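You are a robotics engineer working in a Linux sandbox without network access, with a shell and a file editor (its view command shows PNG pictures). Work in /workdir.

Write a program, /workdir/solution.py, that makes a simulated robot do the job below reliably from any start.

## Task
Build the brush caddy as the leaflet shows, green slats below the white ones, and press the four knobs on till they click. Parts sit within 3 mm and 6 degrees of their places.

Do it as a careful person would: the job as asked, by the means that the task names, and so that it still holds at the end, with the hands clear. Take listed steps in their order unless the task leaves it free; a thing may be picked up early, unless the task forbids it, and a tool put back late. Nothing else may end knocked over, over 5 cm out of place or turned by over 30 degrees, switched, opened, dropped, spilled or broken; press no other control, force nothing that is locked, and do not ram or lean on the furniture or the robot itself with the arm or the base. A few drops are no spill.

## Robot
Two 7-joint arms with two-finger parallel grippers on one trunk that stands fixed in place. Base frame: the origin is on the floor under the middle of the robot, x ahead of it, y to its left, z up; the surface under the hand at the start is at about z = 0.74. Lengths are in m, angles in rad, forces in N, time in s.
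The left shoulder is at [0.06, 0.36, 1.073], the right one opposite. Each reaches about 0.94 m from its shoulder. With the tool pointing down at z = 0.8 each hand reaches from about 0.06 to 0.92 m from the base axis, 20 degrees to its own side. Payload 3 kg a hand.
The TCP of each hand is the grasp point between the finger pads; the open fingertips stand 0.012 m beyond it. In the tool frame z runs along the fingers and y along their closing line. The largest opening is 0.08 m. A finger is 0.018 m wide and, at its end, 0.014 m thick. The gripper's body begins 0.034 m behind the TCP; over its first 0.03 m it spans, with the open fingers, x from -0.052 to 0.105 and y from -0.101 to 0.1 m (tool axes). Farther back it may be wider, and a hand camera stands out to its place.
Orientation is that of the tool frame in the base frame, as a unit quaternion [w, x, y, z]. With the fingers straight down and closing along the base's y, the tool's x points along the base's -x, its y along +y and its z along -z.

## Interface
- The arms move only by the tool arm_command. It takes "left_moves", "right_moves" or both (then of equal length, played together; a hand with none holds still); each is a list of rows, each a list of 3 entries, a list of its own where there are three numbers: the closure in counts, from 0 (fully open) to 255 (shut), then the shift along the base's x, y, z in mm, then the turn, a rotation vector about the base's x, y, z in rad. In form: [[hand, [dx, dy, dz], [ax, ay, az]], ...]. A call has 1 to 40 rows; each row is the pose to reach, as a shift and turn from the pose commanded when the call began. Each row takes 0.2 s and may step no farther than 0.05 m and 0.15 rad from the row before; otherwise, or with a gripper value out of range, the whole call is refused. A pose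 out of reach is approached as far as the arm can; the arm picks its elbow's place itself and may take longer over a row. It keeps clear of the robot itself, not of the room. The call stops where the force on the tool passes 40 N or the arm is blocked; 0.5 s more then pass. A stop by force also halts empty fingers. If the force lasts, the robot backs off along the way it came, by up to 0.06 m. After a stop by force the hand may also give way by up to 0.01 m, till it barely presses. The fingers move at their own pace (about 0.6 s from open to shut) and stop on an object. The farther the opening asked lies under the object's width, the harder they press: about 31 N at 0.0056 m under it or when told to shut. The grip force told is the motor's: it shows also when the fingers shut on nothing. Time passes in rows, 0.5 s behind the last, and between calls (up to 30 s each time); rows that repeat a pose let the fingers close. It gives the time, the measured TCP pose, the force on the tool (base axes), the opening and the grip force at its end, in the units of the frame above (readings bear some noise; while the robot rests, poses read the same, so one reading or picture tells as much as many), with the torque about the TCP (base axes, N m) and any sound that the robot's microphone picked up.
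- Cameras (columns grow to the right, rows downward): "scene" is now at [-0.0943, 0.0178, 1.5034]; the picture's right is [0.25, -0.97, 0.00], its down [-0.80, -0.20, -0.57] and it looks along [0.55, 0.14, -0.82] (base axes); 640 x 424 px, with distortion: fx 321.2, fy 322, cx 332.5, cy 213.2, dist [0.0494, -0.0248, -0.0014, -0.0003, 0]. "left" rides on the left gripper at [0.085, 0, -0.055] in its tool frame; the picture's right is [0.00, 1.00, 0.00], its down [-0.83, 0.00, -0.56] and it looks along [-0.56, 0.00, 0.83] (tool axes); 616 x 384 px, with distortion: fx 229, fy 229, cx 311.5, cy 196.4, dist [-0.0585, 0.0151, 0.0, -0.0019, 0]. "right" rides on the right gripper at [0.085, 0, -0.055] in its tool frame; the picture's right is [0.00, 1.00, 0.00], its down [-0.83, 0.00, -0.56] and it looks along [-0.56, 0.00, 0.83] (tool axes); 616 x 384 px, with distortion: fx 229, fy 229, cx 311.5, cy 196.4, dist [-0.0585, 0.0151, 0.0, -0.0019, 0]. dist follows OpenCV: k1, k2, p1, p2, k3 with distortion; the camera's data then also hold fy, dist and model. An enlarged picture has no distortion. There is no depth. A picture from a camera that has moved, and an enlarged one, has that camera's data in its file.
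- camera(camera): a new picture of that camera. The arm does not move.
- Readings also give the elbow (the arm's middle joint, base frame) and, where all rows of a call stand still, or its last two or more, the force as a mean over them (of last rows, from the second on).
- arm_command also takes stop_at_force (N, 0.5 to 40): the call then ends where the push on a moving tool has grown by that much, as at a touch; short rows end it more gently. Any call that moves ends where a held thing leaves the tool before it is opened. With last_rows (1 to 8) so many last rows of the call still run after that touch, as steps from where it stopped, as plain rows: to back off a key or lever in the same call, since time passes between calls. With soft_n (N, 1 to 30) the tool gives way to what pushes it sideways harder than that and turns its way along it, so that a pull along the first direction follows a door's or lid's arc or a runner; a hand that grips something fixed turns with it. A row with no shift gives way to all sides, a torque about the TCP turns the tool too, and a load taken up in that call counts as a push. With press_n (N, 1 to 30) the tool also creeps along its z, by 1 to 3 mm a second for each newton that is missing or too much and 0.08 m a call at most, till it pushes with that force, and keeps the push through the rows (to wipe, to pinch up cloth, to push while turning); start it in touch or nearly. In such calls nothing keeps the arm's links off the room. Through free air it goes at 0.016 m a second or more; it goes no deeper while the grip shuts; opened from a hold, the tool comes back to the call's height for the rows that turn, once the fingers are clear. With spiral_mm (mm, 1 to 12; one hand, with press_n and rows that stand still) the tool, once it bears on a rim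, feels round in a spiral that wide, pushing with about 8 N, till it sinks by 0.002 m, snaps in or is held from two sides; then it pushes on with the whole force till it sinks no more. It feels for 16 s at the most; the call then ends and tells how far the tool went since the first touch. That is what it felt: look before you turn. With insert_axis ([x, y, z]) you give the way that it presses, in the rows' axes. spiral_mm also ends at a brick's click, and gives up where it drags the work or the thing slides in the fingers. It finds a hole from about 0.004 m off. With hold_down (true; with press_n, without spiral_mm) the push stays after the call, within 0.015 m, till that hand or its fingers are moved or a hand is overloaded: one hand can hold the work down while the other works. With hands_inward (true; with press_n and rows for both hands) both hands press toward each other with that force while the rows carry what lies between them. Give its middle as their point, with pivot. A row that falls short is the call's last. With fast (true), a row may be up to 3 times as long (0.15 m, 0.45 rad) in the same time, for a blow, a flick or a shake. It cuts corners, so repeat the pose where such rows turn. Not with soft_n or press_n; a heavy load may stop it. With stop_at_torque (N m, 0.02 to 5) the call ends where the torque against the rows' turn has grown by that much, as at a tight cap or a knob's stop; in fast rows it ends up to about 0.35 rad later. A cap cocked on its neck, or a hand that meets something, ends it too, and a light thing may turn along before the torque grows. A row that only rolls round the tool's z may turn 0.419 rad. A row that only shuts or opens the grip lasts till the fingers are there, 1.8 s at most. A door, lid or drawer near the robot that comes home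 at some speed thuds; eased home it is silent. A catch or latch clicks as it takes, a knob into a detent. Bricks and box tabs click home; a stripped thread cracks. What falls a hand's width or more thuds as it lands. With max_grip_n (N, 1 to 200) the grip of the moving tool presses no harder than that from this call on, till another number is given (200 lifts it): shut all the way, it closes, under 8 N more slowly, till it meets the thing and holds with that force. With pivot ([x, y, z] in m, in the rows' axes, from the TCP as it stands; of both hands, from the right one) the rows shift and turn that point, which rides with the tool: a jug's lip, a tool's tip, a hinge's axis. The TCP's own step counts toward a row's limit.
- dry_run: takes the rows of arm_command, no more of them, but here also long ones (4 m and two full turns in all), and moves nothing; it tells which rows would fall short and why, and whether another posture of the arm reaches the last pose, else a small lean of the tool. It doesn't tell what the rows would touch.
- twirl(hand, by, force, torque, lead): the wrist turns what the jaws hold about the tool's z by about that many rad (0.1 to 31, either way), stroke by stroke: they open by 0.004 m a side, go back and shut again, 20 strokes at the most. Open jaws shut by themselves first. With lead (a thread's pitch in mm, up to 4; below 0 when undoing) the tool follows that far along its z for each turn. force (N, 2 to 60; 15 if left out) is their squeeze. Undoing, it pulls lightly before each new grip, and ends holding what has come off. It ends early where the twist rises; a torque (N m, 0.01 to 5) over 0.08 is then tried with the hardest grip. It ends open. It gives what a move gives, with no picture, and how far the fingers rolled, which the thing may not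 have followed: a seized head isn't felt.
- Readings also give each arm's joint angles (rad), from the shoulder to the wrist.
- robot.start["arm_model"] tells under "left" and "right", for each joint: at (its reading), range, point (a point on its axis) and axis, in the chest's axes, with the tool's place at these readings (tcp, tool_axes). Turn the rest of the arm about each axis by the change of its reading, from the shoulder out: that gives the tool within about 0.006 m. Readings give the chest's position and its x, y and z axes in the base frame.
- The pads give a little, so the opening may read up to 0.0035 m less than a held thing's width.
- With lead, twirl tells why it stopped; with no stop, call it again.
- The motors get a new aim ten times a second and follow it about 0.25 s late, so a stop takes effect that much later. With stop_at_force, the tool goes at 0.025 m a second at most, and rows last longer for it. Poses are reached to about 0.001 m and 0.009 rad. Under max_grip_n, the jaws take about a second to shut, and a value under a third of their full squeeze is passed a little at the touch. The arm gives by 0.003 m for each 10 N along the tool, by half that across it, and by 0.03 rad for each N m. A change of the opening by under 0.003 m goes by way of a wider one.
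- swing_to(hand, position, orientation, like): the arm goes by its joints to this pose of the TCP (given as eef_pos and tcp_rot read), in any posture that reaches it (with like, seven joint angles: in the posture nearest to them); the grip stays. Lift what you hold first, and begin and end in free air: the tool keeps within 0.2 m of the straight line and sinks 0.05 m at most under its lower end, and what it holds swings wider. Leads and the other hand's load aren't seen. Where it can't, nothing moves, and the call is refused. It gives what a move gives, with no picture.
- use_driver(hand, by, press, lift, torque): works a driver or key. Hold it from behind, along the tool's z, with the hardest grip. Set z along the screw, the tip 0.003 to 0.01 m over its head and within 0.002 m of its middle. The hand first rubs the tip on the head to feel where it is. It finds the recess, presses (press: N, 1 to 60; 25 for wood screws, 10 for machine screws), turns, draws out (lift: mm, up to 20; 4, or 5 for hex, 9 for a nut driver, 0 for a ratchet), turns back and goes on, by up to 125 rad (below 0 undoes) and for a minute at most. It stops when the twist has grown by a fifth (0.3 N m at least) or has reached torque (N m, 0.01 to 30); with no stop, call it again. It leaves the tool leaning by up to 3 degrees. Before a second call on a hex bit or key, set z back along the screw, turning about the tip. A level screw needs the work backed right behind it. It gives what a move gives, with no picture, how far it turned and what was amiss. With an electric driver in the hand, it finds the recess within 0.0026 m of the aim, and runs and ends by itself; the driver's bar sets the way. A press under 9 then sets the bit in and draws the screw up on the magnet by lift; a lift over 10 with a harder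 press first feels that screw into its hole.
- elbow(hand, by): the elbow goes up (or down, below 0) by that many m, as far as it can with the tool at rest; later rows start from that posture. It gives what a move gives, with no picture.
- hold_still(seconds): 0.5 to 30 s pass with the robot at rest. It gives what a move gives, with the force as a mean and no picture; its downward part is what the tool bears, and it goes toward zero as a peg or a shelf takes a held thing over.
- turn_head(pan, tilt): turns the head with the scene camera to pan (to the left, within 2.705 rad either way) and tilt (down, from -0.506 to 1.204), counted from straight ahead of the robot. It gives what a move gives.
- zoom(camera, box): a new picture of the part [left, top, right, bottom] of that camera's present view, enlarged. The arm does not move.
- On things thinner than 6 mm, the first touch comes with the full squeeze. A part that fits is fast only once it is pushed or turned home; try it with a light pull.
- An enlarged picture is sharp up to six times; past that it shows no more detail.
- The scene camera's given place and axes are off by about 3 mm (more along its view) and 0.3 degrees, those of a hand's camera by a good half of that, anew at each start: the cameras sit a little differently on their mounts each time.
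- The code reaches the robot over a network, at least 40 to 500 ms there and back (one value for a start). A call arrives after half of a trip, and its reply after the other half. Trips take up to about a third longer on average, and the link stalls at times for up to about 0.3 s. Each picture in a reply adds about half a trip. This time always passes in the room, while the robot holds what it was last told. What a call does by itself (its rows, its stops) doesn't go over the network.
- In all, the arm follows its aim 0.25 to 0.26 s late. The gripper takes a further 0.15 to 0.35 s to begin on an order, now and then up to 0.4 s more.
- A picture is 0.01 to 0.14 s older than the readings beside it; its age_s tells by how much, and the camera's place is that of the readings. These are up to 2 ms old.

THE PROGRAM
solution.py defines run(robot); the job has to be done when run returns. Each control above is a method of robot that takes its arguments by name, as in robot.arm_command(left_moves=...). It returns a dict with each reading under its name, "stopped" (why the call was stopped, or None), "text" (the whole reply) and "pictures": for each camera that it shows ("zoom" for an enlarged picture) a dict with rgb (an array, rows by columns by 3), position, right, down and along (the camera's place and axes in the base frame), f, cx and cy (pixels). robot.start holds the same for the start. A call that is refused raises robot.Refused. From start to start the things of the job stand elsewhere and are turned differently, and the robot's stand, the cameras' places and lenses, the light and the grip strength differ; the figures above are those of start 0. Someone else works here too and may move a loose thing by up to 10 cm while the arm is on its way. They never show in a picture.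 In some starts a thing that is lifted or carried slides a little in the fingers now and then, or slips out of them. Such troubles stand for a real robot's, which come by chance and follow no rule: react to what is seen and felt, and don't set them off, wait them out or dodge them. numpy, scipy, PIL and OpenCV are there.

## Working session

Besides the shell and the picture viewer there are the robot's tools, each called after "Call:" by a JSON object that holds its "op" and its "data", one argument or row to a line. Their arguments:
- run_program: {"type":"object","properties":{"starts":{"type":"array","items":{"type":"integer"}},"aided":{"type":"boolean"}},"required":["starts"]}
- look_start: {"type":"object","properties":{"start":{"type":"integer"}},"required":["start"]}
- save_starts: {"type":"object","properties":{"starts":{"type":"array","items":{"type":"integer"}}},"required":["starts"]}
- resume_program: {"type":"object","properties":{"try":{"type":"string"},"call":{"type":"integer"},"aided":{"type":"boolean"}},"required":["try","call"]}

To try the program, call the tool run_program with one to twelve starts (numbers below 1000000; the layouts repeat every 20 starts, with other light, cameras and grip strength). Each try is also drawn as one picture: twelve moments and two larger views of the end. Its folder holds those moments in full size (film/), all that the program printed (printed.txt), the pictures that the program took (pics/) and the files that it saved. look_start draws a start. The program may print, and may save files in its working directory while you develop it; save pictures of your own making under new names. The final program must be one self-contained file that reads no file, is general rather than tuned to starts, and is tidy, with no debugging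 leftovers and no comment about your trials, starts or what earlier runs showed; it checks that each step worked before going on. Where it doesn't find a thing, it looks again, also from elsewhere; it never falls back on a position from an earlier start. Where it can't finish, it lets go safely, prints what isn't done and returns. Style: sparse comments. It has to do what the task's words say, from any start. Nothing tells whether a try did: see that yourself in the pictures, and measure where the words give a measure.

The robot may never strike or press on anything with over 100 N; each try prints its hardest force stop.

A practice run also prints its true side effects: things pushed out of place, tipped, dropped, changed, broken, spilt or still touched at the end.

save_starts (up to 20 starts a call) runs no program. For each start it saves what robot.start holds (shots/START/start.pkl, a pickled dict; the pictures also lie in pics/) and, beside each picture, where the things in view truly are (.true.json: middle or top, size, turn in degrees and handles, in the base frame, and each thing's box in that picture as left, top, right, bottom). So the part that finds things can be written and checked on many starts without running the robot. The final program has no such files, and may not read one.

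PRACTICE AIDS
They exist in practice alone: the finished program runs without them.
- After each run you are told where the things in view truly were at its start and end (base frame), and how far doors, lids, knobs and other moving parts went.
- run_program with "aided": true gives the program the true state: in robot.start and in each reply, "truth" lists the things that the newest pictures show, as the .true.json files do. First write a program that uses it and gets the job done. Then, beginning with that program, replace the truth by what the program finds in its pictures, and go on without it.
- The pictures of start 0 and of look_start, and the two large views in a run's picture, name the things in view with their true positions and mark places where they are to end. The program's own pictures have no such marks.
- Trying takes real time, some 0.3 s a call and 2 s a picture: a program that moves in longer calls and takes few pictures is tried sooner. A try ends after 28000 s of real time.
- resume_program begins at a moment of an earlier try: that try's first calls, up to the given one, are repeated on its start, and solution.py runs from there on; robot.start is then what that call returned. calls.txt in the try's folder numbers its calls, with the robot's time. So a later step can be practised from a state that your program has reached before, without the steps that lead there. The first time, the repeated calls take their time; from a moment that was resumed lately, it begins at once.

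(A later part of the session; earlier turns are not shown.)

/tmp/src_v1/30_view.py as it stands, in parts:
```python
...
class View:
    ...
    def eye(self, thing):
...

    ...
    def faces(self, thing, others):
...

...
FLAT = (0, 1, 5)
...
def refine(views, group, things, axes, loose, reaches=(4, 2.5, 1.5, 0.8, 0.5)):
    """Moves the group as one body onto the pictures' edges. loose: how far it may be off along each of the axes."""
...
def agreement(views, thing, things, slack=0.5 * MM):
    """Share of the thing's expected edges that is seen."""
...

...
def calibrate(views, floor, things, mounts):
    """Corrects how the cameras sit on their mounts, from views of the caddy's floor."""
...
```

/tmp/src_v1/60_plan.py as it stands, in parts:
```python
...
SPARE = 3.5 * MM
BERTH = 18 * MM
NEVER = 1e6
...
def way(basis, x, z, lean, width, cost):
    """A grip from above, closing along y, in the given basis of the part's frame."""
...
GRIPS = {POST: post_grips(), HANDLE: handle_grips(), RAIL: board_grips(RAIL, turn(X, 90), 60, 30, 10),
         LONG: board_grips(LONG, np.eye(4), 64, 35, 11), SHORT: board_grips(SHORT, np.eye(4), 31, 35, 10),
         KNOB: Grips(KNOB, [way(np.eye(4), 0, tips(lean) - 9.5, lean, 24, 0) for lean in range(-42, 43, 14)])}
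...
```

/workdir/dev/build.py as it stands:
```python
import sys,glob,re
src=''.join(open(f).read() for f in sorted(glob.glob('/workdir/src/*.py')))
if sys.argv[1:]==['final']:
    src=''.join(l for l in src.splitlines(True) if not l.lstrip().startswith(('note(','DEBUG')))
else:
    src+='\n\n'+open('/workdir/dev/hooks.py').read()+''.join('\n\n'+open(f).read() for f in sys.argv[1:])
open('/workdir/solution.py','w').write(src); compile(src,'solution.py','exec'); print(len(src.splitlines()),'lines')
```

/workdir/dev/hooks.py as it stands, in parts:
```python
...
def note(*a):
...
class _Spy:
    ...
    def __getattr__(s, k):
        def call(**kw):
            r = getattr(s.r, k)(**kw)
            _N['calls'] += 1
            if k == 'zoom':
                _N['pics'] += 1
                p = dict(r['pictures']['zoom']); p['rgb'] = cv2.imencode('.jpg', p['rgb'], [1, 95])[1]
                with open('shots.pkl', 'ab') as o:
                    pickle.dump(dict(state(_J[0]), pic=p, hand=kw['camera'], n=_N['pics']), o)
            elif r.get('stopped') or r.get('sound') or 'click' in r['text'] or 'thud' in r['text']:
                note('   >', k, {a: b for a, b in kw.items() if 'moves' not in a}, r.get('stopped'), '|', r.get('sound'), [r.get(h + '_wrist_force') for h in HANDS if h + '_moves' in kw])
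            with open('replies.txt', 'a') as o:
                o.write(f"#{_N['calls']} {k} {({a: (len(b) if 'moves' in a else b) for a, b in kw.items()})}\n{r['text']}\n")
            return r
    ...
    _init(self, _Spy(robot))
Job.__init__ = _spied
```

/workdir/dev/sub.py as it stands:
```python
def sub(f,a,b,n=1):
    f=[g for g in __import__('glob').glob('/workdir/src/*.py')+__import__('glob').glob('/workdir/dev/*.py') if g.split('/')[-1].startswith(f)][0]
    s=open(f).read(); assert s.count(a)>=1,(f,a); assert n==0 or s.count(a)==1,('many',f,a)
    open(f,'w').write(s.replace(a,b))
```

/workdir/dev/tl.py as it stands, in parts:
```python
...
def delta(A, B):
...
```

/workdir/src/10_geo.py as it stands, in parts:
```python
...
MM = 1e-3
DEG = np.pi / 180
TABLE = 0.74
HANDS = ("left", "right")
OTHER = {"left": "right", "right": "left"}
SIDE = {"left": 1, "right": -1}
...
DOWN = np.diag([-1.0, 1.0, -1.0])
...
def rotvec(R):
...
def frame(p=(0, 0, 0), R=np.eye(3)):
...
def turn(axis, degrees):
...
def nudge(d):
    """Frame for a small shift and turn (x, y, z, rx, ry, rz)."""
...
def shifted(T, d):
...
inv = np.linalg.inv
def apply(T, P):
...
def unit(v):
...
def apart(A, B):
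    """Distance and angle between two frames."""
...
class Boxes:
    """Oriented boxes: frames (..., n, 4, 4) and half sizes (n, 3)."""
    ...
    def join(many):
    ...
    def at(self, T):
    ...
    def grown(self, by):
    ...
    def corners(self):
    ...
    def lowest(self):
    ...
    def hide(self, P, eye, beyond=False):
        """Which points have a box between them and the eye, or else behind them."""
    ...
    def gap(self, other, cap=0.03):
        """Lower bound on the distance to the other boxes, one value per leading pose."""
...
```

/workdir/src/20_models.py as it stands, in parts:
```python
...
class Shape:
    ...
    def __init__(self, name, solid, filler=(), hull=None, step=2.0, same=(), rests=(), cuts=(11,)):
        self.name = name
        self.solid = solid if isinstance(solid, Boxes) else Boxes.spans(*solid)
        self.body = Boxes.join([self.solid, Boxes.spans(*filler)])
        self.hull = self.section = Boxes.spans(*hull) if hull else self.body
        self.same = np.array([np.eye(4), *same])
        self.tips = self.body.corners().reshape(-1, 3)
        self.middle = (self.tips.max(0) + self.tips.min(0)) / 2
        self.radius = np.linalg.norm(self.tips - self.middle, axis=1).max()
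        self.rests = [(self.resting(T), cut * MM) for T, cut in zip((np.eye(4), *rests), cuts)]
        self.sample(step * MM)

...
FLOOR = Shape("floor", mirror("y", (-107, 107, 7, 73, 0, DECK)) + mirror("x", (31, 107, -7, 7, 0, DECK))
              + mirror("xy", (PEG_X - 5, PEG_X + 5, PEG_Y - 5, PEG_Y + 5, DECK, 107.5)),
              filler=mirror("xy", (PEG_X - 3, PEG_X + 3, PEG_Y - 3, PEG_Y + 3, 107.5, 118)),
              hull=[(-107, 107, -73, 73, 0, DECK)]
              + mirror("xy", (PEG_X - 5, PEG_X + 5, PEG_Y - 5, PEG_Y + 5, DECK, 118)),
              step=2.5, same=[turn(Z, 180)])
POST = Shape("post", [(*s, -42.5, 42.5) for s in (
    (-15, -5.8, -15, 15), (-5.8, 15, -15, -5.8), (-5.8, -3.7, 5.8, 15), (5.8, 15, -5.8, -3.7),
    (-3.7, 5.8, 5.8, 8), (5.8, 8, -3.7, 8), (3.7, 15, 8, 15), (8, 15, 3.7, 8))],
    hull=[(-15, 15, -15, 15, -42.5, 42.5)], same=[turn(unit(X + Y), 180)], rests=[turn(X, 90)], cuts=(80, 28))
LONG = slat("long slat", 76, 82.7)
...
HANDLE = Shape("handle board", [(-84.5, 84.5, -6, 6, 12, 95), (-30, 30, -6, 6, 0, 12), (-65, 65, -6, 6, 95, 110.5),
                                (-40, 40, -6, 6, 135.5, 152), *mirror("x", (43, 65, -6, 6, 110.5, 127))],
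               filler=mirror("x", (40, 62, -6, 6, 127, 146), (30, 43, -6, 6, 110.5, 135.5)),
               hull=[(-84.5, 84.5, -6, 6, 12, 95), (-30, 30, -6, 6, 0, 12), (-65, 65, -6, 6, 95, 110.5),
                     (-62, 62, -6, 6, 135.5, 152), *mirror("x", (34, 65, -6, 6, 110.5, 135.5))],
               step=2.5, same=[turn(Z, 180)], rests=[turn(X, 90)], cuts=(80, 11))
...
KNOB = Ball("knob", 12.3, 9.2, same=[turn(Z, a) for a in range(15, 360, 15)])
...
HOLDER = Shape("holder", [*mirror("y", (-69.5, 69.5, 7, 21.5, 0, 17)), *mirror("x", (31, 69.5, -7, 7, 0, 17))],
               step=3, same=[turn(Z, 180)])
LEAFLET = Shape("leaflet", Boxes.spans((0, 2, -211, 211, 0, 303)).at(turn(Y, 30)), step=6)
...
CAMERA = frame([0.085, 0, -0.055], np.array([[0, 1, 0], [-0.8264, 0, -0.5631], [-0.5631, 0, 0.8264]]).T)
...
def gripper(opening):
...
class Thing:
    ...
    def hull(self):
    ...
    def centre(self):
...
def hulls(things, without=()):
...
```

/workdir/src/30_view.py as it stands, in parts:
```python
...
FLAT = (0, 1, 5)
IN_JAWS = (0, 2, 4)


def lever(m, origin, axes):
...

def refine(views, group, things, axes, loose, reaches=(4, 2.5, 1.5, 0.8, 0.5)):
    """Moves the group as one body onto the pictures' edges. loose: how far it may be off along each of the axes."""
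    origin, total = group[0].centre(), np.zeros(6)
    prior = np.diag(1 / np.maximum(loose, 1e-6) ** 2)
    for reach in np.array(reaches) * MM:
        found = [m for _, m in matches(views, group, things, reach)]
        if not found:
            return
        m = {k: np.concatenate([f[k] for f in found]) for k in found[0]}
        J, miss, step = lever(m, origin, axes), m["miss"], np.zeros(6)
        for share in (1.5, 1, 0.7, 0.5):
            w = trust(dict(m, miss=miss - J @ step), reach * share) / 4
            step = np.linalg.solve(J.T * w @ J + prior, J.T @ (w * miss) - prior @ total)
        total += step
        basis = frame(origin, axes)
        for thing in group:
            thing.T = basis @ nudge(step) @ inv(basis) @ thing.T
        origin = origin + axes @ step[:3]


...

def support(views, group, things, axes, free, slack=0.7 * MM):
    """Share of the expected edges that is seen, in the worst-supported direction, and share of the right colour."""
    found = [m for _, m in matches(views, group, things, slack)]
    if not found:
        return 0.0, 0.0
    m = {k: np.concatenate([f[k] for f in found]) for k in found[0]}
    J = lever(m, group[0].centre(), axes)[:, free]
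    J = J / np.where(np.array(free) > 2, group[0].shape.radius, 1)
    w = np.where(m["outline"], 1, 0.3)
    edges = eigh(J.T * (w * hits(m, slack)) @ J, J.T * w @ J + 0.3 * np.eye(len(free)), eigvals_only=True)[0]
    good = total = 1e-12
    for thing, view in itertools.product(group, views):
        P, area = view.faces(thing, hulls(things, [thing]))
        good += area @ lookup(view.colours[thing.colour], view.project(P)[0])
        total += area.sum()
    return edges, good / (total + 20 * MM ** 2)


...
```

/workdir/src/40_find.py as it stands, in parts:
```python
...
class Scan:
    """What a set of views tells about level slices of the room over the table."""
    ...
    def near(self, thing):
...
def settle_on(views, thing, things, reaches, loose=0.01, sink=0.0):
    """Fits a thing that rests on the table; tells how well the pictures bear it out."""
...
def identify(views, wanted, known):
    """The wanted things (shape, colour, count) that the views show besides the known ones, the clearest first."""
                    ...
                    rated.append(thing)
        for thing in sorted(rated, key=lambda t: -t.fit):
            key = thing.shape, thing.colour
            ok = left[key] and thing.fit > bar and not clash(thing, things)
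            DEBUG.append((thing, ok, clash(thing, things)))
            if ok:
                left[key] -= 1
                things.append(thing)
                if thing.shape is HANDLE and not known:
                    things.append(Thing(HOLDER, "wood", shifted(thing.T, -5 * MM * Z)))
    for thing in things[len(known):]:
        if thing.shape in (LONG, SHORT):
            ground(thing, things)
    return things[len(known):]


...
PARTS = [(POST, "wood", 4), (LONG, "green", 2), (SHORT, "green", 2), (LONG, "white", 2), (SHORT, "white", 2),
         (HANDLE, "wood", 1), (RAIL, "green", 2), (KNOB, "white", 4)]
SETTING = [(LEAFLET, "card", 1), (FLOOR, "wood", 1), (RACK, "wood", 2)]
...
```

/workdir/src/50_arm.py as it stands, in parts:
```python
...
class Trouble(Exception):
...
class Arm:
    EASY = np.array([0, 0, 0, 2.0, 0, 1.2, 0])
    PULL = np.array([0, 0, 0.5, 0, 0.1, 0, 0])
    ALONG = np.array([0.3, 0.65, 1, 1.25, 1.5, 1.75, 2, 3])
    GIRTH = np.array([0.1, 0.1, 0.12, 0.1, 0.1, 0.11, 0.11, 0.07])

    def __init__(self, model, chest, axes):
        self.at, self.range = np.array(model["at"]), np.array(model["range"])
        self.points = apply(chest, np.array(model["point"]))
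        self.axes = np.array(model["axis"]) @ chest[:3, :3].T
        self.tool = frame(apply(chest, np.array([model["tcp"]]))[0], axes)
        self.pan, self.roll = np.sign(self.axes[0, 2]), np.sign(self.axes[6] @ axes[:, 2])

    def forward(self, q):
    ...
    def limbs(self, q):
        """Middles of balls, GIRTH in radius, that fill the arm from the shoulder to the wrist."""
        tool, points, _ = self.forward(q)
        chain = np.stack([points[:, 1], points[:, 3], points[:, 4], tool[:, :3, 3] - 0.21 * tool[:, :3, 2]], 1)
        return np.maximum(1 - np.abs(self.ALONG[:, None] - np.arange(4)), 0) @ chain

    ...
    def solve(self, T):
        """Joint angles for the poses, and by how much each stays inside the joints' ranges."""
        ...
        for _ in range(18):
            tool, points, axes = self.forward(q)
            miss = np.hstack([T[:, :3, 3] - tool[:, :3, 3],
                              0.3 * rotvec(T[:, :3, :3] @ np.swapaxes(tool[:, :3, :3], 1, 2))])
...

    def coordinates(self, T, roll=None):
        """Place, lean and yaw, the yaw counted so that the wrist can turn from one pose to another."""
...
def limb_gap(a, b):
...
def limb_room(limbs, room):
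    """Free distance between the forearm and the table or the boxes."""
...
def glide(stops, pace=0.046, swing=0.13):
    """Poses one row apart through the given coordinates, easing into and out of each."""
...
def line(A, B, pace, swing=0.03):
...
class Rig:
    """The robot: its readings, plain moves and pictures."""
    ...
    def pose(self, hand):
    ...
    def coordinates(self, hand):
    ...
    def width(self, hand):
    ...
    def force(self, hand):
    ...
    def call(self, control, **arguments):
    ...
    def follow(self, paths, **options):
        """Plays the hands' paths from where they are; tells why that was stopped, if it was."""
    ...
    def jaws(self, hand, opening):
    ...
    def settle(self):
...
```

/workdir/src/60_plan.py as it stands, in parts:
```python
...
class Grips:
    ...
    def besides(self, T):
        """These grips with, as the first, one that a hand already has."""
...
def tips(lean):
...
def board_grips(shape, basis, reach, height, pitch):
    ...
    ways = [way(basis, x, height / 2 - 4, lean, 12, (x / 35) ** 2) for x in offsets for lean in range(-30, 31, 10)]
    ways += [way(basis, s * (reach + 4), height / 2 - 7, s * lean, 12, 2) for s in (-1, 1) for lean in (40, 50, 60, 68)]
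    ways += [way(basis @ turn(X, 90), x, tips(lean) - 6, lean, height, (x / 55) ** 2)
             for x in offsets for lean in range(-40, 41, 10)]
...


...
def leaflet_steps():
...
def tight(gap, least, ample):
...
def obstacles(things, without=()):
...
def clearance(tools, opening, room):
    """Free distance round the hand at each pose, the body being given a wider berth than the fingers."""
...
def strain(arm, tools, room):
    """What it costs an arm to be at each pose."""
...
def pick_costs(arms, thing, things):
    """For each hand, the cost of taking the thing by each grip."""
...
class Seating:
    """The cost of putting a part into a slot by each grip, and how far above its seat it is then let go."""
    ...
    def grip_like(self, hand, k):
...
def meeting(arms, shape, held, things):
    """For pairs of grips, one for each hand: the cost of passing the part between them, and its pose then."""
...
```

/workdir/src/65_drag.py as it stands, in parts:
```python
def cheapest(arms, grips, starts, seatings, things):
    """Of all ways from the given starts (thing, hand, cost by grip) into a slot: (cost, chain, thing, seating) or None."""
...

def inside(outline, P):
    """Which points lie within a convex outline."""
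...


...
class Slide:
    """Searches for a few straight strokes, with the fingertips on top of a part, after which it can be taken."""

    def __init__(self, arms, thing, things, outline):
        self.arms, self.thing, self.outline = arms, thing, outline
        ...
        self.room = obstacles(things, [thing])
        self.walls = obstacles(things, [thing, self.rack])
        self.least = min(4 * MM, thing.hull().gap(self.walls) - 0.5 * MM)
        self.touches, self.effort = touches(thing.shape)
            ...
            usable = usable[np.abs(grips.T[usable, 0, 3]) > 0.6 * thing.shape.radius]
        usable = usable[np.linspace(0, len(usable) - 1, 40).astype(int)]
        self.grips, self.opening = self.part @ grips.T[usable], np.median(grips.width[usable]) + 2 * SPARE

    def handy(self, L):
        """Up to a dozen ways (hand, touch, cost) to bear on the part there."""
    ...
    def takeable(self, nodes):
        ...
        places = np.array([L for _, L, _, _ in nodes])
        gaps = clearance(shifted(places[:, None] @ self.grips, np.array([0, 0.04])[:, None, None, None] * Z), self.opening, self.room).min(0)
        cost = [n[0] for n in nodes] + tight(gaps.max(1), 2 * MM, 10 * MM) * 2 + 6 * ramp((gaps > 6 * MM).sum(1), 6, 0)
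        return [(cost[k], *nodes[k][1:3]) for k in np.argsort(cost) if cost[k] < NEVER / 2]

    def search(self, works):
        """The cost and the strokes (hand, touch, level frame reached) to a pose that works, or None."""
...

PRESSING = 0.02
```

View /workdir/pics/fail49.png

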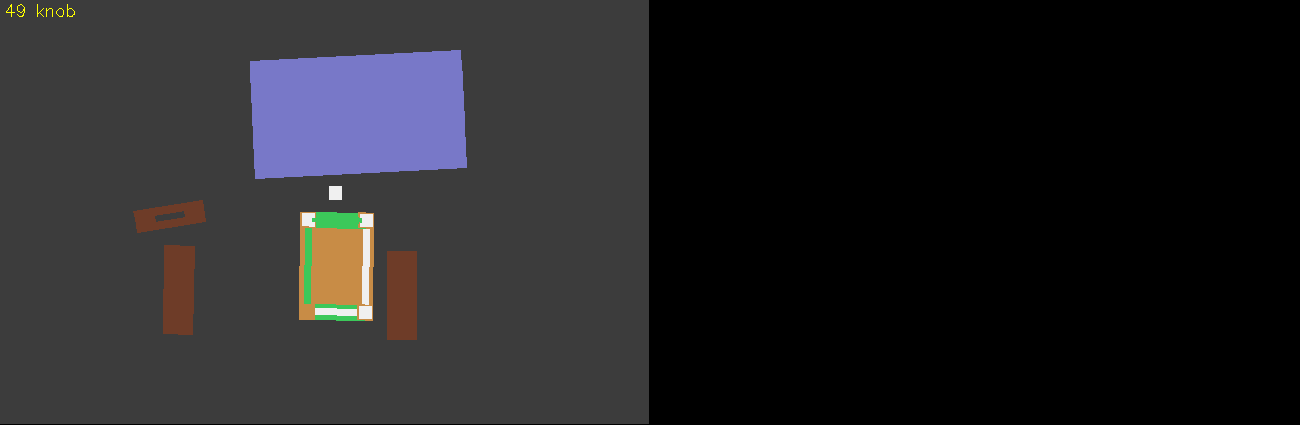

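```bash
cd /workdir && python3 - <<'E'
exec(open('/workdir/dev/sub.py').read())
sub('50','''    ALONG = np.array([0.3, 0.65, 1, 1.25, 1.5, 1.75, 2, 3])
    GIRTH = np.array([0.1, 0.1, 0.12, 0.1, 0.1, 0.11, 0.11, 0.07])
''','''    ALONG = np.array([0.3, 0.65, 1, 1.25, 1.5, 1.75, 1.75, 2, 2, 3])
    ASIDE = np.array([0, 0, 0, 0, 0, -0.06, 0.06, -0.06, 0.06, 0])
    GIRTH = np.array([0.1, 0.1, 0.12, 0.1, 0.1, 0.065, 0.065, 0.07, 0.07, 0.07])
''')
sub('50','''        tool, points, _ = self.forward(q)
''','''        tool, points, axes = self.forward(q)
''')
sub('50','''np.arange(4)), 0) @ chain''','''np.arange(4)), 0) @ chain + self.ASIDE[:, None] * axes[:, None, 5]''')
sub('60','''    ways += [way(basis, s * (reach + 4), height / 2 - 7, s * lean, 12, 2) for s in (-1, 1) for lean in (40, 50, 60, 68)]
''','''    ways += [way(basis, s * (reach + out), height / 2 - 7, s * lean, 12, out / 2)
             for s in (-1, 1) for out in (4, 10) for lean in (0, 15, 40, 50, 60, 68) if out < lean]
    ways += [way(basis, s * (reach + 6), height / 2 - 4, s * lean, 12, (reach / 35) ** 2 + 2) for s in (-1, 1) for lean in (-15, 0)]
''')
sub('20','''same=[turn(unit(X + Y), 180)], rests=[turn(X, 90)], cuts=(80, 28))''','''same=[turn(unit(X + Y), 180)], rests=[turn(X, 90), turn(Y, 90)],
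    cuts=(80, 28, 28))''')
sub('65','''    def __init__(self, arms, thing, things, outline):''','''    def __init__(self, arms, thing, things, outline, coming=()):''')
sub('65','''        self.walls = obstacles(things, [thing, self.rack])
''','''        self.later = obstacles([*things, *coming], [thing])
        self.walls = obstacles(things, [thing, self.rack])
''')
sub('65','''self.opening, self.room).min(0)
        cost = [n[0]''','''self.opening, self.later).min(0)
        cost = [n[0]''')
sub('65','''        usable = usable[np.linspace(0, len(usable) - 1, 40).astype(int)]
''','''        else:
            usable = usable[np.linspace(0, len(usable) - 1, 40).astype(int)]
''')
sub('65','''

PRESSING = 0.02
''','')
sub('65','''def inside(outline, P):''','''PRESSING = 0.02


def inside(outline, P):''')
sub('65','''< 0.022''','''< 0.0235''')
# agreement-driven fits
sub('30','''def support(views,''','''def best_fit(views, thing, things, axes, loose, tries):
    """Fits from each (pose, reaches, handicap) and keeps the fit that agrees best with the pictures; tells how well."""
    fits = []
    for T, reaches, handicap in tries:
        thing.T = T
        refine(views, [thing], things, axes, loose, reaches)
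        share = agreement(views, thing, things)
        fits.append((share - handicap, share, thing.T))
    _, share, thing.T = max(fits, key=lambda fit: fit[0])
    return share


def support(views,''')
sub('30','''reaches=(4, 2.5, 1.5, 0.8, 0.5)):''','''reaches=WIDE):''')
sub('30','''IN_JAWS = (0, 2, 4)
''','''IN_JAWS = (0, 2, 4)
WIDE, TIGHT = (4, 2.5, 1.5, 0.8, 0.5), (1.2, 0.8, 0.5)
''')
sub('40','''                if thing.shape is HANDLE and not known:
                    things.append(Thing(HOLDER, "wood", shifted(thing.T, -5 * MM * Z)))''','''                if thing.shape is HANDLE and all(t.shape is not HOLDER for t in things):
                    things.append(Thing(HOLDER, "wood", shifted(thing.T, -5 * MM * Z)))''')
E
cat > src/70_job.py <<'E'


# ---------------------------------------------------------------- moving about

PARKED = {h: frame([0.28, 0.56 * SIDE[h], 1.12], DOWN) for h in HANDS}


def look_pose(P, far, yaw, elevation):
    """The tool's pose that has its camera look at a point from that far, in that direction (degrees)."""
    lens = turn(Z, yaw) @ turn(Y, elevation - np.arcsin(CAMERA[2, 2]) / DEG) @ frame(R=DOWN @ CAMERA[:3, :3])
    return shifted(lens, P - far * lens[:3, 2]) @ inv(CAMERA)


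def around(things, margin):
    return hulls(things).grown(margin).corners().reshape(-1, 3)


def bearing(v):
    return np.arctan2(v[1], v[0]) / DEG


class Mover:
    """Moves the hands, and what they hold, among the known things."""

    def __init__(self, robot):
        self.rig = Rig(robot)
        self.arms, self.things, self.held = self.rig.arms, [], {}

    def carry(self, stopped=None):
        for hand, (thing, G) in list(self.held.items()):
            thing.T = self.rig.pose(hand) @ G
            if self.rig.width(hand) < 5 * MM or "left the tool" in (stopped or ""):
                del self.held[hand]
                self.things.remove(thing)
                raise Trouble(f"the {thing} slipped out of the {hand} hand")

    def free(self, hand, path):
        """Free distance round the hand and its load at each pose."""
        other, load = OTHER[hand], [self.held[hand]] if hand in self.held else []
        room = Boxes.join([obstacles(self.things, [t for t, _ in load]), gripper(self.rig.width(other)).at(self.rig.pose(other))])
        body = Boxes.join([gripper(self.rig.width(hand)), *(t.shape.hull.at(G) for t, G in load)]).at(path)
        return np.minimum(body.gap(room), body.lowest() - TABLE)

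    def clear_of(self, hand, T, least=0.0, way=Z):
        """The nearest pose from T along that way, at least that far, with free room all round."""
        column = shifted(T, (least + np.arange(0, 0.2, 0.005))[:, None] * way)
        return column[np.argmax(self.free(hand, column) > BERTH)]

    def route(self, hand, goal):
        arm, other = self.arms[hand], OTHER[hand]
        a, b = self.rig.coordinates(hand), arm.coordinates(goal)
        far_limbs = self.arms[other].limbs(np.array([self.rig.read[f"{other}_joint angles"]]))
        room = obstacles(self.things)
        for via, height in itertools.product((None, (0.42, 0.2), (0.32, 0.42), (0.55, 0.35)), (0, 0.92, 0.98, 1.05, 1.12, 1.2)):
            level = max(height, a[2], b[2]) if height else max(min(a[2], b[2]), min(max(a[2], b[2]), 1.0))
            stops = [np.r_[c[:2], max(c[2], level), c[3:]] for c in (a, b)]
            if via:
                stops.insert(1, np.r_[via[0], via[1] * SIDE[hand], level, 0, 0, 0, (a[6] + b[6]) / 2])
            stops = np.array([a, *stops, b])
            fine = glide(stops, 0.02, 0.08)
            q, play = arm.solve(fine)
            limbs = arm.limbs(q)
            if (play.min() > 0.03 and np.abs(np.diff(q[:, 6])).max(initial=0) < 1 and limb_room(limbs, room).min() > -0.005
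                    and limb_gap(limbs, far_limbs).min() > 0 and self.free(hand, fine).min() > BERTH - 5 * MM):
                return glide(stops)
        return None

    def travel(self, hand, goal):
        far, angle = apart(self.rig.pose(hand), goal)
        if far < 0.01 and angle < 0.05:
            return
        self.back_off(hand)
        easy = self.arms[hand].solve(self.rig.pose(hand)[None])[0][0]
        if np.abs(easy - self.rig.read[f"{hand}_joint angles"]).max() > 0.9:
            note("  elbow before", easy, np.array(self.rig.read[f"{hand}_joint angles"]))
            self.carry(self.rig.call("elbow", hand=hand, by=0.3))
            note("  elbow after", np.array(self.rig.read[f"{hand}_joint angles"]))
        path = self.route(hand, goal)
        if path is None and apart(self.rig.pose(OTHER[hand]), PARKED[OTHER[hand]])[0] > 0.02 and OTHER[hand] not in self.held:
            self.follow_route(OTHER[hand], self.route(OTHER[hand], PARKED[OTHER[hand]]))
            path = self.route(hand, goal)
        self.follow_route(hand, path)

    def follow_route(self, hand, path):
        if path is None:
            raise Trouble(f"the {hand} hand has no free way")
        stopped = self.rig.follow({hand: path})
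        self.carry(stopped)
        self.rig.settle()
        self.carry()
        far, angle = apart(self.rig.pose(hand), path[-1])
        note("  travel", hand, len(path), path[-1, :3, 3], "off", far / MM, angle / DEG, "dq", np.abs(self.arms[hand].solve(path[-1:])[0][0] - self.rig.read[f"{hand}_joint angles"]).max())
        if stopped or far > 0.015 or angle > 0.08:
            raise Trouble(f"the {hand} hand did not get through ({stopped})")

    def ease(self, hand, goal, way=Z, pace=4 * MM, guard=6, tip=np.zeros(3)):
        """A slow move onto a line along that way and on to the goal; tells whether it got there untouched."""
        now = self.rig.pose(hand)
        if apart(now, goal)[1] < 0.7 * DEG:
            goal = frame(goal[:3, 3] + (goal - now)[:3, :3] @ tip, now[:3, :3])
        onto = shifted(goal, way * ((now - goal)[:3, 3] @ way))
        path = np.concatenate([line(now, onto, pace)[:-1], line(onto, goal, pace)])
        stopped = self.rig.follow({hand: path}, soft_n=30, stop_at_force=guard)
        self.carry(stopped)
        return not stopped

    def back_off(self, hand, least=0.0, way=Z):
        T = self.rig.pose(hand)
        if least or self.free(hand, T) < BERTH - 4 * MM:
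            if not self.ease(hand, self.clear_of(hand, T, least, way), way, 5 * MM, 12):
                raise Trouble(f"the {hand} hand caught on something")

    def park(self, hand):
        self.travel(hand, PARKED[hand])

    def picture(self, hand, points=None):
        view = self.rig.picture(hand, points)
        self.carry()
        return view

    def glance(self, hand, points, far, yaws, elevation, subject=()):
        """A picture of the points from about one of these directions; None if the hand gets to no such place."""
        P, other = (points.min(0) + points.max(0)) / 2, OTHER[hand]
        grid = np.array(list(itertools.product(yaws, range(-45, 46, 15), range(-30, 31, 15), (1, 1.3))))
        grid = grid[(elevation + grid[:, 2] > 10) & (elevation + grid[:, 2] < 100)]
        tools = np.array([look_pose(P, far * more, yaw + aside, elevation + up) for yaw, aside, up, more in grid])
        cost = (np.linalg.norm(grid[:, 1:3], axis=1) / 10 + grid[:, 3] * 5 + tight(self.free(hand, tools), 0.025, 0.03)
                + strain(self.arms[hand], tools, obstacles(self.things)))
        far_limbs = self.arms[other].limbs(np.array([self.rig.read[f"{other}_joint angles"]]))
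        cost += tight(limb_gap(self.arms[hand].limbs(self.arms[hand].solve(tools)[0]), far_limbs), 0.03, 0.08)
        screen = Boxes.join([hulls(self.things, subject), gripper(self.rig.width(other)).at(self.rig.pose(other))])
        for k in np.flatnonzero(cost < NEVER / 2) if subject else ():
            cost[k] += 12 * screen.hide(points, (tools[k] @ CAMERA)[:3, 3]).mean()
        self.back_off(hand)
        for k in np.argsort(cost)[:8]:
            if cost[k] < NEVER / 2 and self.route(hand, tools[k]) is not None:
                self.travel(hand, tools[k])
                return self.picture(hand, points)
        return None


# ---------------------------------------------------------------- keeping track of things

class Watcher(Mover):
    """Finds the things and keeps their places up to date."""

    def __init__(self, robot):
        super().__init__(robot)
        self.steps, self.floor, self.outline = leaflet_steps(), None, None

    def caddy(self):
        return [self.floor, *(slot.thing for step in self.steps for slot in step if slot.thing)]

    def loose(self):
        return [t for t in self.things if t.shape in GRIPS and t not in self.caddy()]

    def missing(self, wanted=SETTING + PARTS):
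        counts = [(s, c, n - sum((t.shape, t.colour) == (s, c) for t in self.things)) for s, c, n in wanted]
        return [entry for entry in counts if entry[2]]

    def survey(self):
        """Pictures of the whole table from well above it."""
        def go(goals):
            paths = {h: glide(np.array([self.rig.coordinates(h), self.arms[h].coordinates(T)])) for h, T in goals.items()}
            if self.rig.follow(paths):
                raise Trouble("the arms were stopped over the table")

        views = []
        go({h: frame([*self.rig.pose(h)[:2, 3], 1.12], DOWN) for h in HANDS})
        for x, y in ((0.36, 0.14), (0.62, 0.14), (0.62, -0.14), (0.36, -0.14)):
            go({h: look_pose(np.array([x, y + 0.28 * SIDE[h], 1.17]), 0, 0, 78) for h in HANDS})
            views += [self.picture(h) for h in HANDS]
        go(PARKED)
        return views

    def prepare(self):
        overview = self.survey()
        self.things = identify(overview, SETTING + PARTS, [])
        note("found", len(self.things), min(getattr(t, "fit", 1) for t in self.things))
        self.floor = next(t for t in self.things if t.shape is FLOOR)
        self.outline = cv2.convexHull(around(self.things, 0)[:, :2].astype(np.float32))[:, 0].astype(float)
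        views = []
        for hand in HANDS:
            for far, yaw, elevation in ((0.36, 30, 85), (0.19, 10, 60), (0.19, -170, 60), (0.36, -150, 85)):
                views.append(self.glance(hand, around([self.floor], 0.005), far, [yaw * SIDE[hand]], elevation))
            self.park(hand)
        calibrate([v for v in views if v], self.floor, self.things, self.rig.mounts)
        note("calibrated", [bool(v) for v in views], *(delta(np.eye(4), self.rig.mounts[h]) for h in HANDS))
        self.review(overview)

    def review(self, views):
        """Checks where the loose things are, and finds those that are elsewhere."""
        scan = Scan(views)
        for thing in [t for t in self.things if t.shape is not HOLDER and t not in self.caddy()]:
            start = thing.T
            fit = settle_on(scan.near(thing), thing, self.things, (3, 2, 1.5), 0.005)
            if fit < 0.3 and thing.shape is LEAFLET:
                thing.T = start
            elif fit < 0.3:
                note("  gone", thing, thing.centre(), fit)
                self.things.remove(thing)
        if self.missing():
            found = identify(views, self.missing(), self.things)
            note("  found", *(f"{t} {t.centre().round(3)} {t.T[2, :3].round(1)} {t.fit:.2f};" for t in found))
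            self.things += found
            note("  missing", [(s.name, c, n) for s, c, n in self.missing()])

    def spot(self, hand, thing, margin=0.01):
        """Fits a loose thing to a close view."""
        views, start = [self.picture(hand, around([thing], margin))], thing.T
        loose = np.array([0.005, 0.005, 0, 0, 0, 0.2 * (thing.shape is not KNOB)])
        tries = [(start, TIGHT, 0)] + [(start @ turn(Z, yaw), WIDE, 0.02) for yaw in range(0, 360, 90 if thing.shape is POST else 360)]
        share = best_fit(views, thing, self.things, np.eye(3), loose, tries)
        fit = settle_on(views, thing, self.things, TIGHT[1:], 0.002)
        note("  spot", thing, share, fit, delta(start, thing.T))
        if fit < 0.35:
            thing.T = start
            raise Trouble(f"the {thing} is not where it was")

    def fit_caddy(self, views):
        group, before = self.caddy(), self.floor.T
        refine(views, group, self.things, np.eye(3), np.array([0.003, 0.003, 0, 0, 0, 0.02]))
        edges, colour = support(views, group, self.things, np.eye(3), FLAT)
        note("  caddy", delta(before, self.floor.T), edges, colour)
        if edges < 0.2:
            raise Trouble("the caddy is not where it was")

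    def register(self, view):
        """Corrects the place of a view's camera so that it sees the caddy where that is known to be."""
        group = self.caddy()
        known = [t.T for t in group]
        refine([view], group, self.things, np.eye(3), np.array([0.002, 0.002, 0.001, 0.003, 0.003, 0.005]))
        note("  register", delta(known[0], self.floor.T))
        view.told = known[0] @ inv(self.floor.T) @ view.told
        for thing, T in zip(group, known):
            thing.T = T

    def fit_held(self, views, hand):
        """Finds how the hand holds its part; tells whether the pictures bear that out."""
        thing, before = self.held[hand]
        tool = self.rig.pose(hand)
        loose = np.array([1, 0.5, 1, 0, 0, 0] if thing.shape is KNOB else [4, 0.6, 4, 5, 80, 5]) * MM
        share = best_fit(views, thing, self.things, tool[:3, :3], loose, [(tool @ before, TIGHT, 0), (tool @ before, WIDE, 0.04)])
        first = share
        if share < 0.7:
            slips = itertools.product((-6, 0, 6), [0], (-3, 3, 9), [0], [0] if thing.shape is KNOB else range(-280, 281, 140), [0])
            tries = [(thing.T, (), 0)] + [(tool @ nudge(np.array(d) * MM) @ before, WIDE, 0.1) for d in slips]
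            share = best_fit(views, thing, self.things, tool[:3, :3], loose, tries)
        self.held[hand] = thing, inv(tool) @ thing.T
        note("  held", len(views), delta(np.eye(4), self.held[hand][1] @ inv(before)), first, share)
        return share > 0.5


# ---------------------------------------------------------------- handling parts

NUDGES = 0.9 * MM * np.array([(0, 0, 0), (0, 0, 0), (1, 0, 0), (-1, 0, 0), (0, 1, 0), (0, -1, 0),
                              (1, 1, 0), (-1, -1, 0), (1, -1, 0), (-1, 1, 0)])


class Handler(Watcher):
    def close_on(self, hand, thing, grip, width):
        self.rig.jaws(hand, 0)
        off = inv(self.rig.pose(hand)) @ thing.T @ grip
        note("  closed", self.rig.width(hand) / MM, self.rig.force(hand), delta(np.eye(4), off))
        if not -4.5 * MM < self.rig.width(hand) - width < 2 * MM:
            self.rig.jaws(hand, width + 2 * SPARE)
            raise Trouble(f"the grip on the {thing} failed")
        self.held[hand] = thing, nudge(np.r_[off[:3, 3] * [1, 0, 1], rotvec(off[:3, :3]) * Y]) @ inv(grip)

    def let_go(self, hand, way=Z):
        del self.held[hand]
        self.rig.jaws(hand, self.rig.width(hand) + 7 * MM)
        self.back_off(hand, 0.035, way)

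    def hover(self, hand, thing, grip, opening):
        """Brings the hand over a grip on a loose thing; tells whether that lies as the plan took it to."""
        planned = thing.T
        self.park(OTHER[hand])
        self.rig.closure[hand] = counts(opening)
        self.travel(hand, self.clear_of(hand, thing.T @ grip, 0.045))
        self.spot(hand, thing)
        far, angle = apart(planned, thing.T)
        return far < 3 * MM and angle < 6 * DEG

    def pick(self, hand, thing, grip, width):
        if not self.hover(hand, thing, grip, width + 2 * SPARE):
            return
        if not self.ease(hand, thing.T @ grip):
            raise Trouble(f"something is in the way at the {thing}")
        planned = thing.T
        self.spot(hand, thing, 0.005)
        if apart(planned, thing.T)[1] > 10 * DEG:
            return self.back_off(hand, 0.045)
        if apart(self.rig.pose(hand), thing.T @ grip)[0] > 1.2 * MM:
            self.ease(hand, thing.T @ grip)
        self.close_on(hand, thing, grip, width)
        self.back_off(hand, 0.03)

    def drag(self, thing, part, legs):
        """Slides a part over the table with the fingertips on top of it."""
        for hand, touch, goal in legs:
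            grip = inv(part) @ touch
            if not self.hover(hand, thing, grip, PRESSING):
                return
            for _ in range(7):
                rest = line(thing.T @ inv(part), goal, 5 * MM, 0.04)
                far, angle = apart(thing.T @ inv(part), goal)
                if far < 2.5 * MM and angle < 2 * DEG:
                    break
                if not self.ease(hand, shifted(thing.T @ grip, 4 * MM * Z)):
                    raise Trouble(f"something is in the way at the {thing}")
                if self.ease(hand, shifted(thing.T @ grip, -4 * MM * Z), pace=1.5 * MM, guard=3):
                    raise Trouble(f"the {thing} is not under the fingers")
                start, path = thing.T, rest[:12] @ part @ inv(thing.T) @ self.rig.pose(hand)
                stopped = self.rig.follow({hand: path}, press_n=3.5, insert_axis=[0, 0, -1])
                note("  stroke", len(path), stopped, self.rig.force(hand), delta(path[-1], self.rig.pose(hand)))
                self.ease(hand, shifted(self.rig.pose(hand), 0.012 * Z), guard=12)
                trail = line(start, rest[:12][-1] @ part, 4 * MM, 0.05)[::-1]
                views = [self.picture(hand, around([Thing(thing.shape, None, T) for T in trail], 0.01))]
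                best_fit(views, thing, self.things, np.eye(3), np.array([0.01, 0.01, 0, 0, 0, 0.3]),
                         [(T, (6, *WIDE), 0.005 * k) for k, T in enumerate(trail)])
                fit = settle_on(views, thing, self.things, TIGHT, 0.002)
                note("  dragged", fit, delta(trail[0], thing.T))
                if stopped or fit < 0.35:
                    raise Trouble(f"the {thing} did not slide as it should")
            self.back_off(hand, 0.03)

    def set_down(self, hand, coming=()):
        """Puts the held part on a roomy place of the table."""
        thing, G = self.held[hand]
        shape, room = thing.shape, obstacles([*self.things, *coming], [thing])
        rests = np.array([turn(Z, yaw) @ rest @ S for rest, _ in shape.rests for yaw in range(0, 360, 30)
                          for S in shape.same[:1 if shape is KNOB else None]])
        rests = rests[(rests @ inv(G))[:, 2, 2] < -0.3]
        low, high = self.outline.min(0), self.outline.max(0)
        spots = np.stack(np.meshgrid(np.arange(low[0], high[0], 0.025), np.arange(low[1], high[1], 0.025), TABLE), -1).reshape(-1, 3)
        places = shifted(rests[:, None], spots[inside(self.outline, spots)]).reshape(-1, 4, 4)
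        places = places[inside(self.outline, apply(places, shape.tips)).all(1)]
        cost = tight(shape.hull.at(places).gap(room), 0.012, 0.03) + np.linalg.norm(places[:, :2, 3] - thing.T[:2, 3], axis=1) * 8
        order = np.argsort(cost)[:3000]
        places, cost = places[order], cost[order]
        cost += tight(clearance(places @ inv(G), self.rig.width(hand) + 0.01, room), 4 * MM, 10 * MM)
        order = np.argsort(cost)[:600]
        places, cost = places[order], cost[order] + strain(self.arms[hand], places[order] @ inv(G), room)
        self.back_off(hand)
        for k in np.argsort(cost)[:10]:
            above = self.clear_of(hand, places[k] @ inv(G), 0.03)
            if cost[k] < NEVER / 2 and self.route(hand, above) is not None:
                note("SET DOWN", thing, places[k][:3, 3], cost[k])
                self.travel(hand, above)
                self.ease(hand, shifted(places[k] @ inv(G), 4 * MM * Z))
                self.ease(hand, shifted(places[k] @ inv(G), -3 * MM * Z), pace=1.5 * MM, guard=3)
                thing.T = places[k]
                self.let_go(hand)
                return self.spot(hand, thing)
        raise Trouble(f"there is no place to put the {thing} down")

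    def hand_over(self, giver, grip, width):
        taker = OTHER[giver]
        thing, G = self.held[giver]
        cost, T = meeting(self.arms, thing.shape, {giver: inv(G)[None], taker: grip[None]}, [t for t in self.things if t is not thing])
        note("  meeting", cost, T[0, :3, 3])
        if cost[0] > NEVER / 2:
            raise Trouble(f"the hands cannot pass the {thing}")
        self.travel(giver, T[0] @ inv(G))
        self.rig.closure[taker] = counts(width + 2 * SPARE)
        self.travel(taker, self.clear_of(taker, thing.T @ grip, 0.06, -(thing.T @ grip)[:3, 2]))
        for back in (0.03, 0):
            if not self.fit_held([self.picture(taker, around([thing], 0.01))], giver):
                raise Trouble(f"the {thing} does not show in the {giver} hand")
            goal = thing.T @ grip
            if gripper(width + 2 * SPARE).at(goal).gap(gripper(self.rig.width(giver) + 2 * SPARE).at(self.rig.pose(giver))) < 1 * MM:
                return self.back_off(taker, 0.01, -goal[:3, 2])
            if not self.ease(taker, goal @ frame([0, 0, -back]), goal[:3, 2]):
                self.back_off(taker, 0.01, -goal[:3, 2])
                raise Trouble(f"the hands touched while passing the {thing}")
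        try:
            self.close_on(taker, thing, grip, width)
        except Trouble:
            self.back_off(taker, 0.01, -goal[:3, 2])
            raise
        self.let_go(giver, -self.rig.pose(giver)[:3, 2])
        self.park(giver)

    def take_aim(self, hand, helped):
        """Measures the held part and the caddy, if need be also from the side with the other hand's camera."""
        thing, other, views = self.held[hand][0], OTHER[hand], []
        if helped:
            across = bearing(self.rig.pose(hand)[:3, 1])
            points = np.concatenate([apply(thing.T, thing.shape.faces[::5, 0]), around([self.floor], 0.005)[:8]])
            views.append(self.glance(other, points, 0.27, [across, across + 180], 25, self.caddy() + [thing]))
        own = self.picture(hand)
        self.fit_caddy([own])
        views = [view for view in views if view]
        for view in views:
            self.register(view)
        return self.fit_held([own, *views], hand)

    def seat(self, hand, seating):
        slot, j = seating.slot, seating.grip_like(hand, 0)
        thing, planned = self.held[hand][0], inv(seating.grips.T[j])
        self.held[hand] = thing, planned
        short = seating.short[j]

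        def tool(height, aside=np.zeros(3)):
            return shifted(self.floor.T @ slot.T @ frame(aside), height * Z) @ inv(self.held[hand][1])

        def lower(height, aside=np.zeros(3), **how):
            tip = apply(self.held[hand][1], slot.shape.foot[None])[0]
            return self.ease(hand, tool(height, aside), tip=tip, **how)

        def height():
            return (thing.T - self.floor.T @ slot.T)[2, 3]

        self.travel(hand, self.clear_of(hand, tool(slot.entry), 0.015))
        for above in (0.009, 0.004):
            self.take_aim(hand, slot.shape is HANDLE and above > 0.005)
            far, angle = apart(inv(planned), inv(self.held[hand][1]))
            if far > 3 * MM or angle > 4 * DEG:
                return self.back_off(hand)
            lower(slot.entry + above)
        for n, aside in enumerate(NUDGES):
            if n:
                self.ease(hand, shifted(self.rig.pose(hand), 5 * MM * Z), guard=12)
                self.take_aim(hand, n in (2, 6))
                lower(height(), aside)
            note("  aimed", n, delta(tool(height(), aside), self.rig.pose(hand)))
            self.rig.heard = ""
            lower(short or -2 * MM, aside, pace=2.5 * MM, guard=4)
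            note("  down", height() / MM, "of", short / MM, self.rig.force(hand), np.array(self.rig.read[f"{hand}_torque"]), self.rig.heard)
            if slot.shape is KNOB and height() < 5 * MM:
                lower(height() - 5 * MM, aside, pace=1 * MM, guard=8 if self.rig.heard else 18)
                note("  pressed", height() / MM, self.rig.force(hand), self.rig.heard)
                if "snap" in self.rig.heard or "click" in self.rig.heard:
                    break
            elif height() < short + 3 * MM:
                break
        else:
            self.back_off(hand)
            raise Trouble(f"the {thing} does not go in")
        slot.thing, thing.T = thing, self.floor.T @ slot.T
        self.let_go(hand)
        self.check(hand, slot, short)

    def check(self, hand, slot, short):
        view, thing = self.picture(hand), slot.thing
        self.fit_caddy([view])
        home = thing.T
        tries = [(shifted(home, up * Z), TIGHT if up == 0 else WIDE, 0.05 * (up > 0)) for up in np.arange(0, short + 0.006, 0.005)]
        share = best_fit([view], thing, self.things, np.eye(3), np.array([1, 1, 3, 10, 10, 30]) * MM, tries)
        note("  seated", delta(home, thing.T), share)
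        thing.T = home


# ---------------------------------------------------------------- the job

class Job(Handler):
    def __init__(self, robot):
        super().__init__(robot)
        self.shunned, self.attempt = [], None

    def doubt(self, hand, tools):
        """An extra cost for poses like those at which this hand has failed."""
        likeness = [(np.abs(tools - T)[:, :3] * [1, 1, 1, 20]).sum((1, 2)) < 1.2 for h, T in self.shunned if h == hand]
        return 6 * sum(likeness)

    def seatings(self, grips, slots):
        seatings = [Seating(self.arms, grips, slot, self.floor, self.unheld()) for slot in slots if slot.shape is grips.shape]
        return seatings

    def unheld(self):
        return [t for t in self.things if all(t is not held for held, _ in self.held.values())]

    def starts(self, parts, things):
        return [(t, hand, cost + self.doubt(hand, t.T @ GRIPS[t.shape].T))
                for t in parts for hand, cost in pick_costs(self.arms, t, things).items()]

    def go_on(self, slots):
        """The next action with the part in hand."""
        (hand, (thing, G)), = self.held.items()
        grips = GRIPS[thing.shape].besides(inv(G))
        start = np.where(np.arange(len(grips.T)), NEVER, 0)
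        plan = cheapest(self.arms, grips, [(thing, hand, start)], self.seatings(grips, slots), self.things)
        note(" ON", plan and (round(plan[0], 1), [h[0] + str(k) for h, k in plan[1]], (plan[3].slot.T[:3, 3] / MM).round()))
        if not plan:
            self.set_down(hand)
        elif len(plan[1]) > 1:
            k = plan[1][1][1]
            self.hand_over(hand, grips.T[k], grips.width[k])
        else:
            self.seat(hand, plan[3])

    def fetch(self, slots):
        """Takes the handiest part for one of the slots, or else makes one handy."""
        kinds = {slot.shape: [t for t in self.loose() if (t.shape, t.colour) == (slot.shape, slot.colour)] for slot in slots}
        seatings = {shape: self.seatings(GRIPS[shape], slots) for shape in kinds}
        for shape, parts in kinds.items():
            plan = cheapest(self.arms, GRIPS[shape], self.starts(parts, self.things), seatings[shape], self.things)
            if plan:
                note("PLAN", plan[2], plan[2].centre(), plan[0], [h[0] + str(k) for h, k in plan[1]])
                return self.take(plan[2], *plan[1][0])
        for thing in itertools.chain(*kinds.values()):
            if self.slide(thing, lambda t, things: cheapest(self.arms, GRIPS[t.shape], self.starts([t], things), seatings[t.shape], things)):
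                return
        raise Trouble(f"there is no way to take a {slots[0]}")

    def take(self, thing, hand, k):
        grips = GRIPS[thing.shape]
        self.attempt = hand, thing.T @ grips.T[k]
        self.pick(hand, thing, grips.T[k], grips.width[k])
        self.attempt = None

    def slide(self, thing, good, coming=()):
        """Drags a part to a place that is good, if there is one."""
        others = [t for t in [*self.things, *coming] if t is not thing]
        if thing.shape is KNOB:
            return False
        slide = Slide(self.arms, thing, self.things, self.outline, coming)
        found = slide.search(lambda T: good(Thing(thing.shape, thing.colour, T), others))
        note("DRAG", thing, thing.centre(), found and (found[0], [(h, L[:2, 3]) for h, _, L in found[1]]))
        if found:
            self.drag(thing, slide.part, found[1])
        return bool(found)

    def clear_ground(self):
        """Moves those parts aside that the caddy's walls would put out of reach."""
        def takeable(t, things):
            return min(cost.min() for _, _, cost in self.starts([t], things)) < NEVER / 2

        fixed = [t for t in self.things if t not in self.loose() or t.shape is HANDLE]
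        for thing in self.loose():
            before = itertools.takewhile(lambda step: all((s.shape, s.colour) != (thing.shape, thing.colour) for s in step), self.steps)
            coming = [Thing(s.shape, s.colour, self.floor.T @ s.T) for step in before for s in step]
            then = [t for t in fixed if t is not thing and all(t.shape is not c.shape for c in coming)] + coming
            if not coming or takeable(thing, then):
                continue
            if thing.shape is not KNOB and Slide(self.arms, thing, then, self.outline).search(lambda T: True):
                continue
            _, hand, cost = min(self.starts([thing], self.things), key=lambda start: start[2].min())
            note("CLEAR", thing, thing.centre(), cost.min())
            if cost.min() < NEVER / 2:
                self.take(thing, hand, cost.argmin())
                if self.held:
                    self.set_down(hand, coming)
            else:
                self.slide(thing, takeable, coming)

    def recover(self):
        if self.attempt:
            self.shunned.append(self.attempt)
        self.attempt = None
        for hand in sorted(HANDS, key=lambda h: h in self.held):
            if hand in self.held:
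                self.set_down(hand)
            self.park(hand)
        views = self.survey()
        self.fit_caddy(Scan(views).near(self.floor))
        self.review(views)

    def build(self):
        self.prepare()
        self.clear_ground()
        troubles, upset = 0, False
        for step in self.steps:
            while slots := [slot for slot in step if not slot.thing]:
                try:
                    if upset:
                        self.recover()
                    upset = False
                    self.go_on(slots) if self.held else self.fetch(slots)
                except Trouble as trouble:
                    note("TROUBLE", trouble)
                    troubles, upset = troubles + 1, True
                    if troubles > 5:
                        raise
        for hand in HANDS:
            self.park(hand)


def run(robot):
    job = Job(robot)
    try:
        job.build()
        note("DONE")
    except Trouble as trouble:
        note("GAVE UP", trouble)
        print(trouble)
E
python3 - <<'E'
exec(open('/workdir/dev/sub.py').read())
sub('20','''        self.radius = np''','''        self.foot = np.array([0, 0, self.tips[:, 2].min()])
        self.radius = np''')
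sub('hooks','''            elif r.get('stopped') or r.get('sound') or 'click' in r['text'] or 'thud' in r['text']:
                note('   >', k, {a: b for a, b in kw.items() if 'moves' not in a}, r.get('stopped'), '|', r.get('sound'),''','''            elif r.get('stopped') or r.get('heard'):
                note('   >', k, {a: b for a, b in kw.items() if 'moves' not in a}, (r.get('stopped') or '')[11:75], '|', r.get('heard'),''')
sub('hooks','''Job.__init__ = _spied''','''Job.__init__ = _spied
_run = run
def run(robot):
    try:
        _run(robot)
    except Exception:
        note("CRASH", traceback.format_exc()); print("CRASH", traceback.format_exc()[-300:])''')
E
python3 dev/build.py; export OMP_NUM_THREADS=1 OPENBLAS_NUM_THREADS=1; (python3 dev/t12.py 41 47 > /tmp/o1 2>&1 &) ; python3 dev/t12.py 57 40 56; cat /tmp/o1
```

```text
1907 lines
57 22 s DRAG white long slat [0.47 0.36] c16 0s l[ 5. 21.]0 | white long slat 18.9 lw12x74l60>rw12x-11l-0 s0
40 26 s DRAG green short slat [0.6  0.19] c9 1s l[22. 33.]16 | green short slat 22.6 lw35x0l10>rw12x31l20 s52 | DRAG white long slat [0.46 0.32] c6 2s l[-14.  27.]0 | DRAG top rail [0.28 0.38] c18 5s r[-22. -34.]16 r[60. -4.]0
56 17 s DRAG green short slat [0.7  0.09] c9 2s l[28. 53.]24 | green short slat 20.5 lw35x-21l10>rw12x-35l-68>lw12x-10l-0 s19 | white long slat 20.2 lw12x74l60>rw12x-11l-0 s0
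41 20 s 
47 19 s NODRAG white long slat [0.52 0.38] 0s | FAIL white long slat place[0, 1]
```

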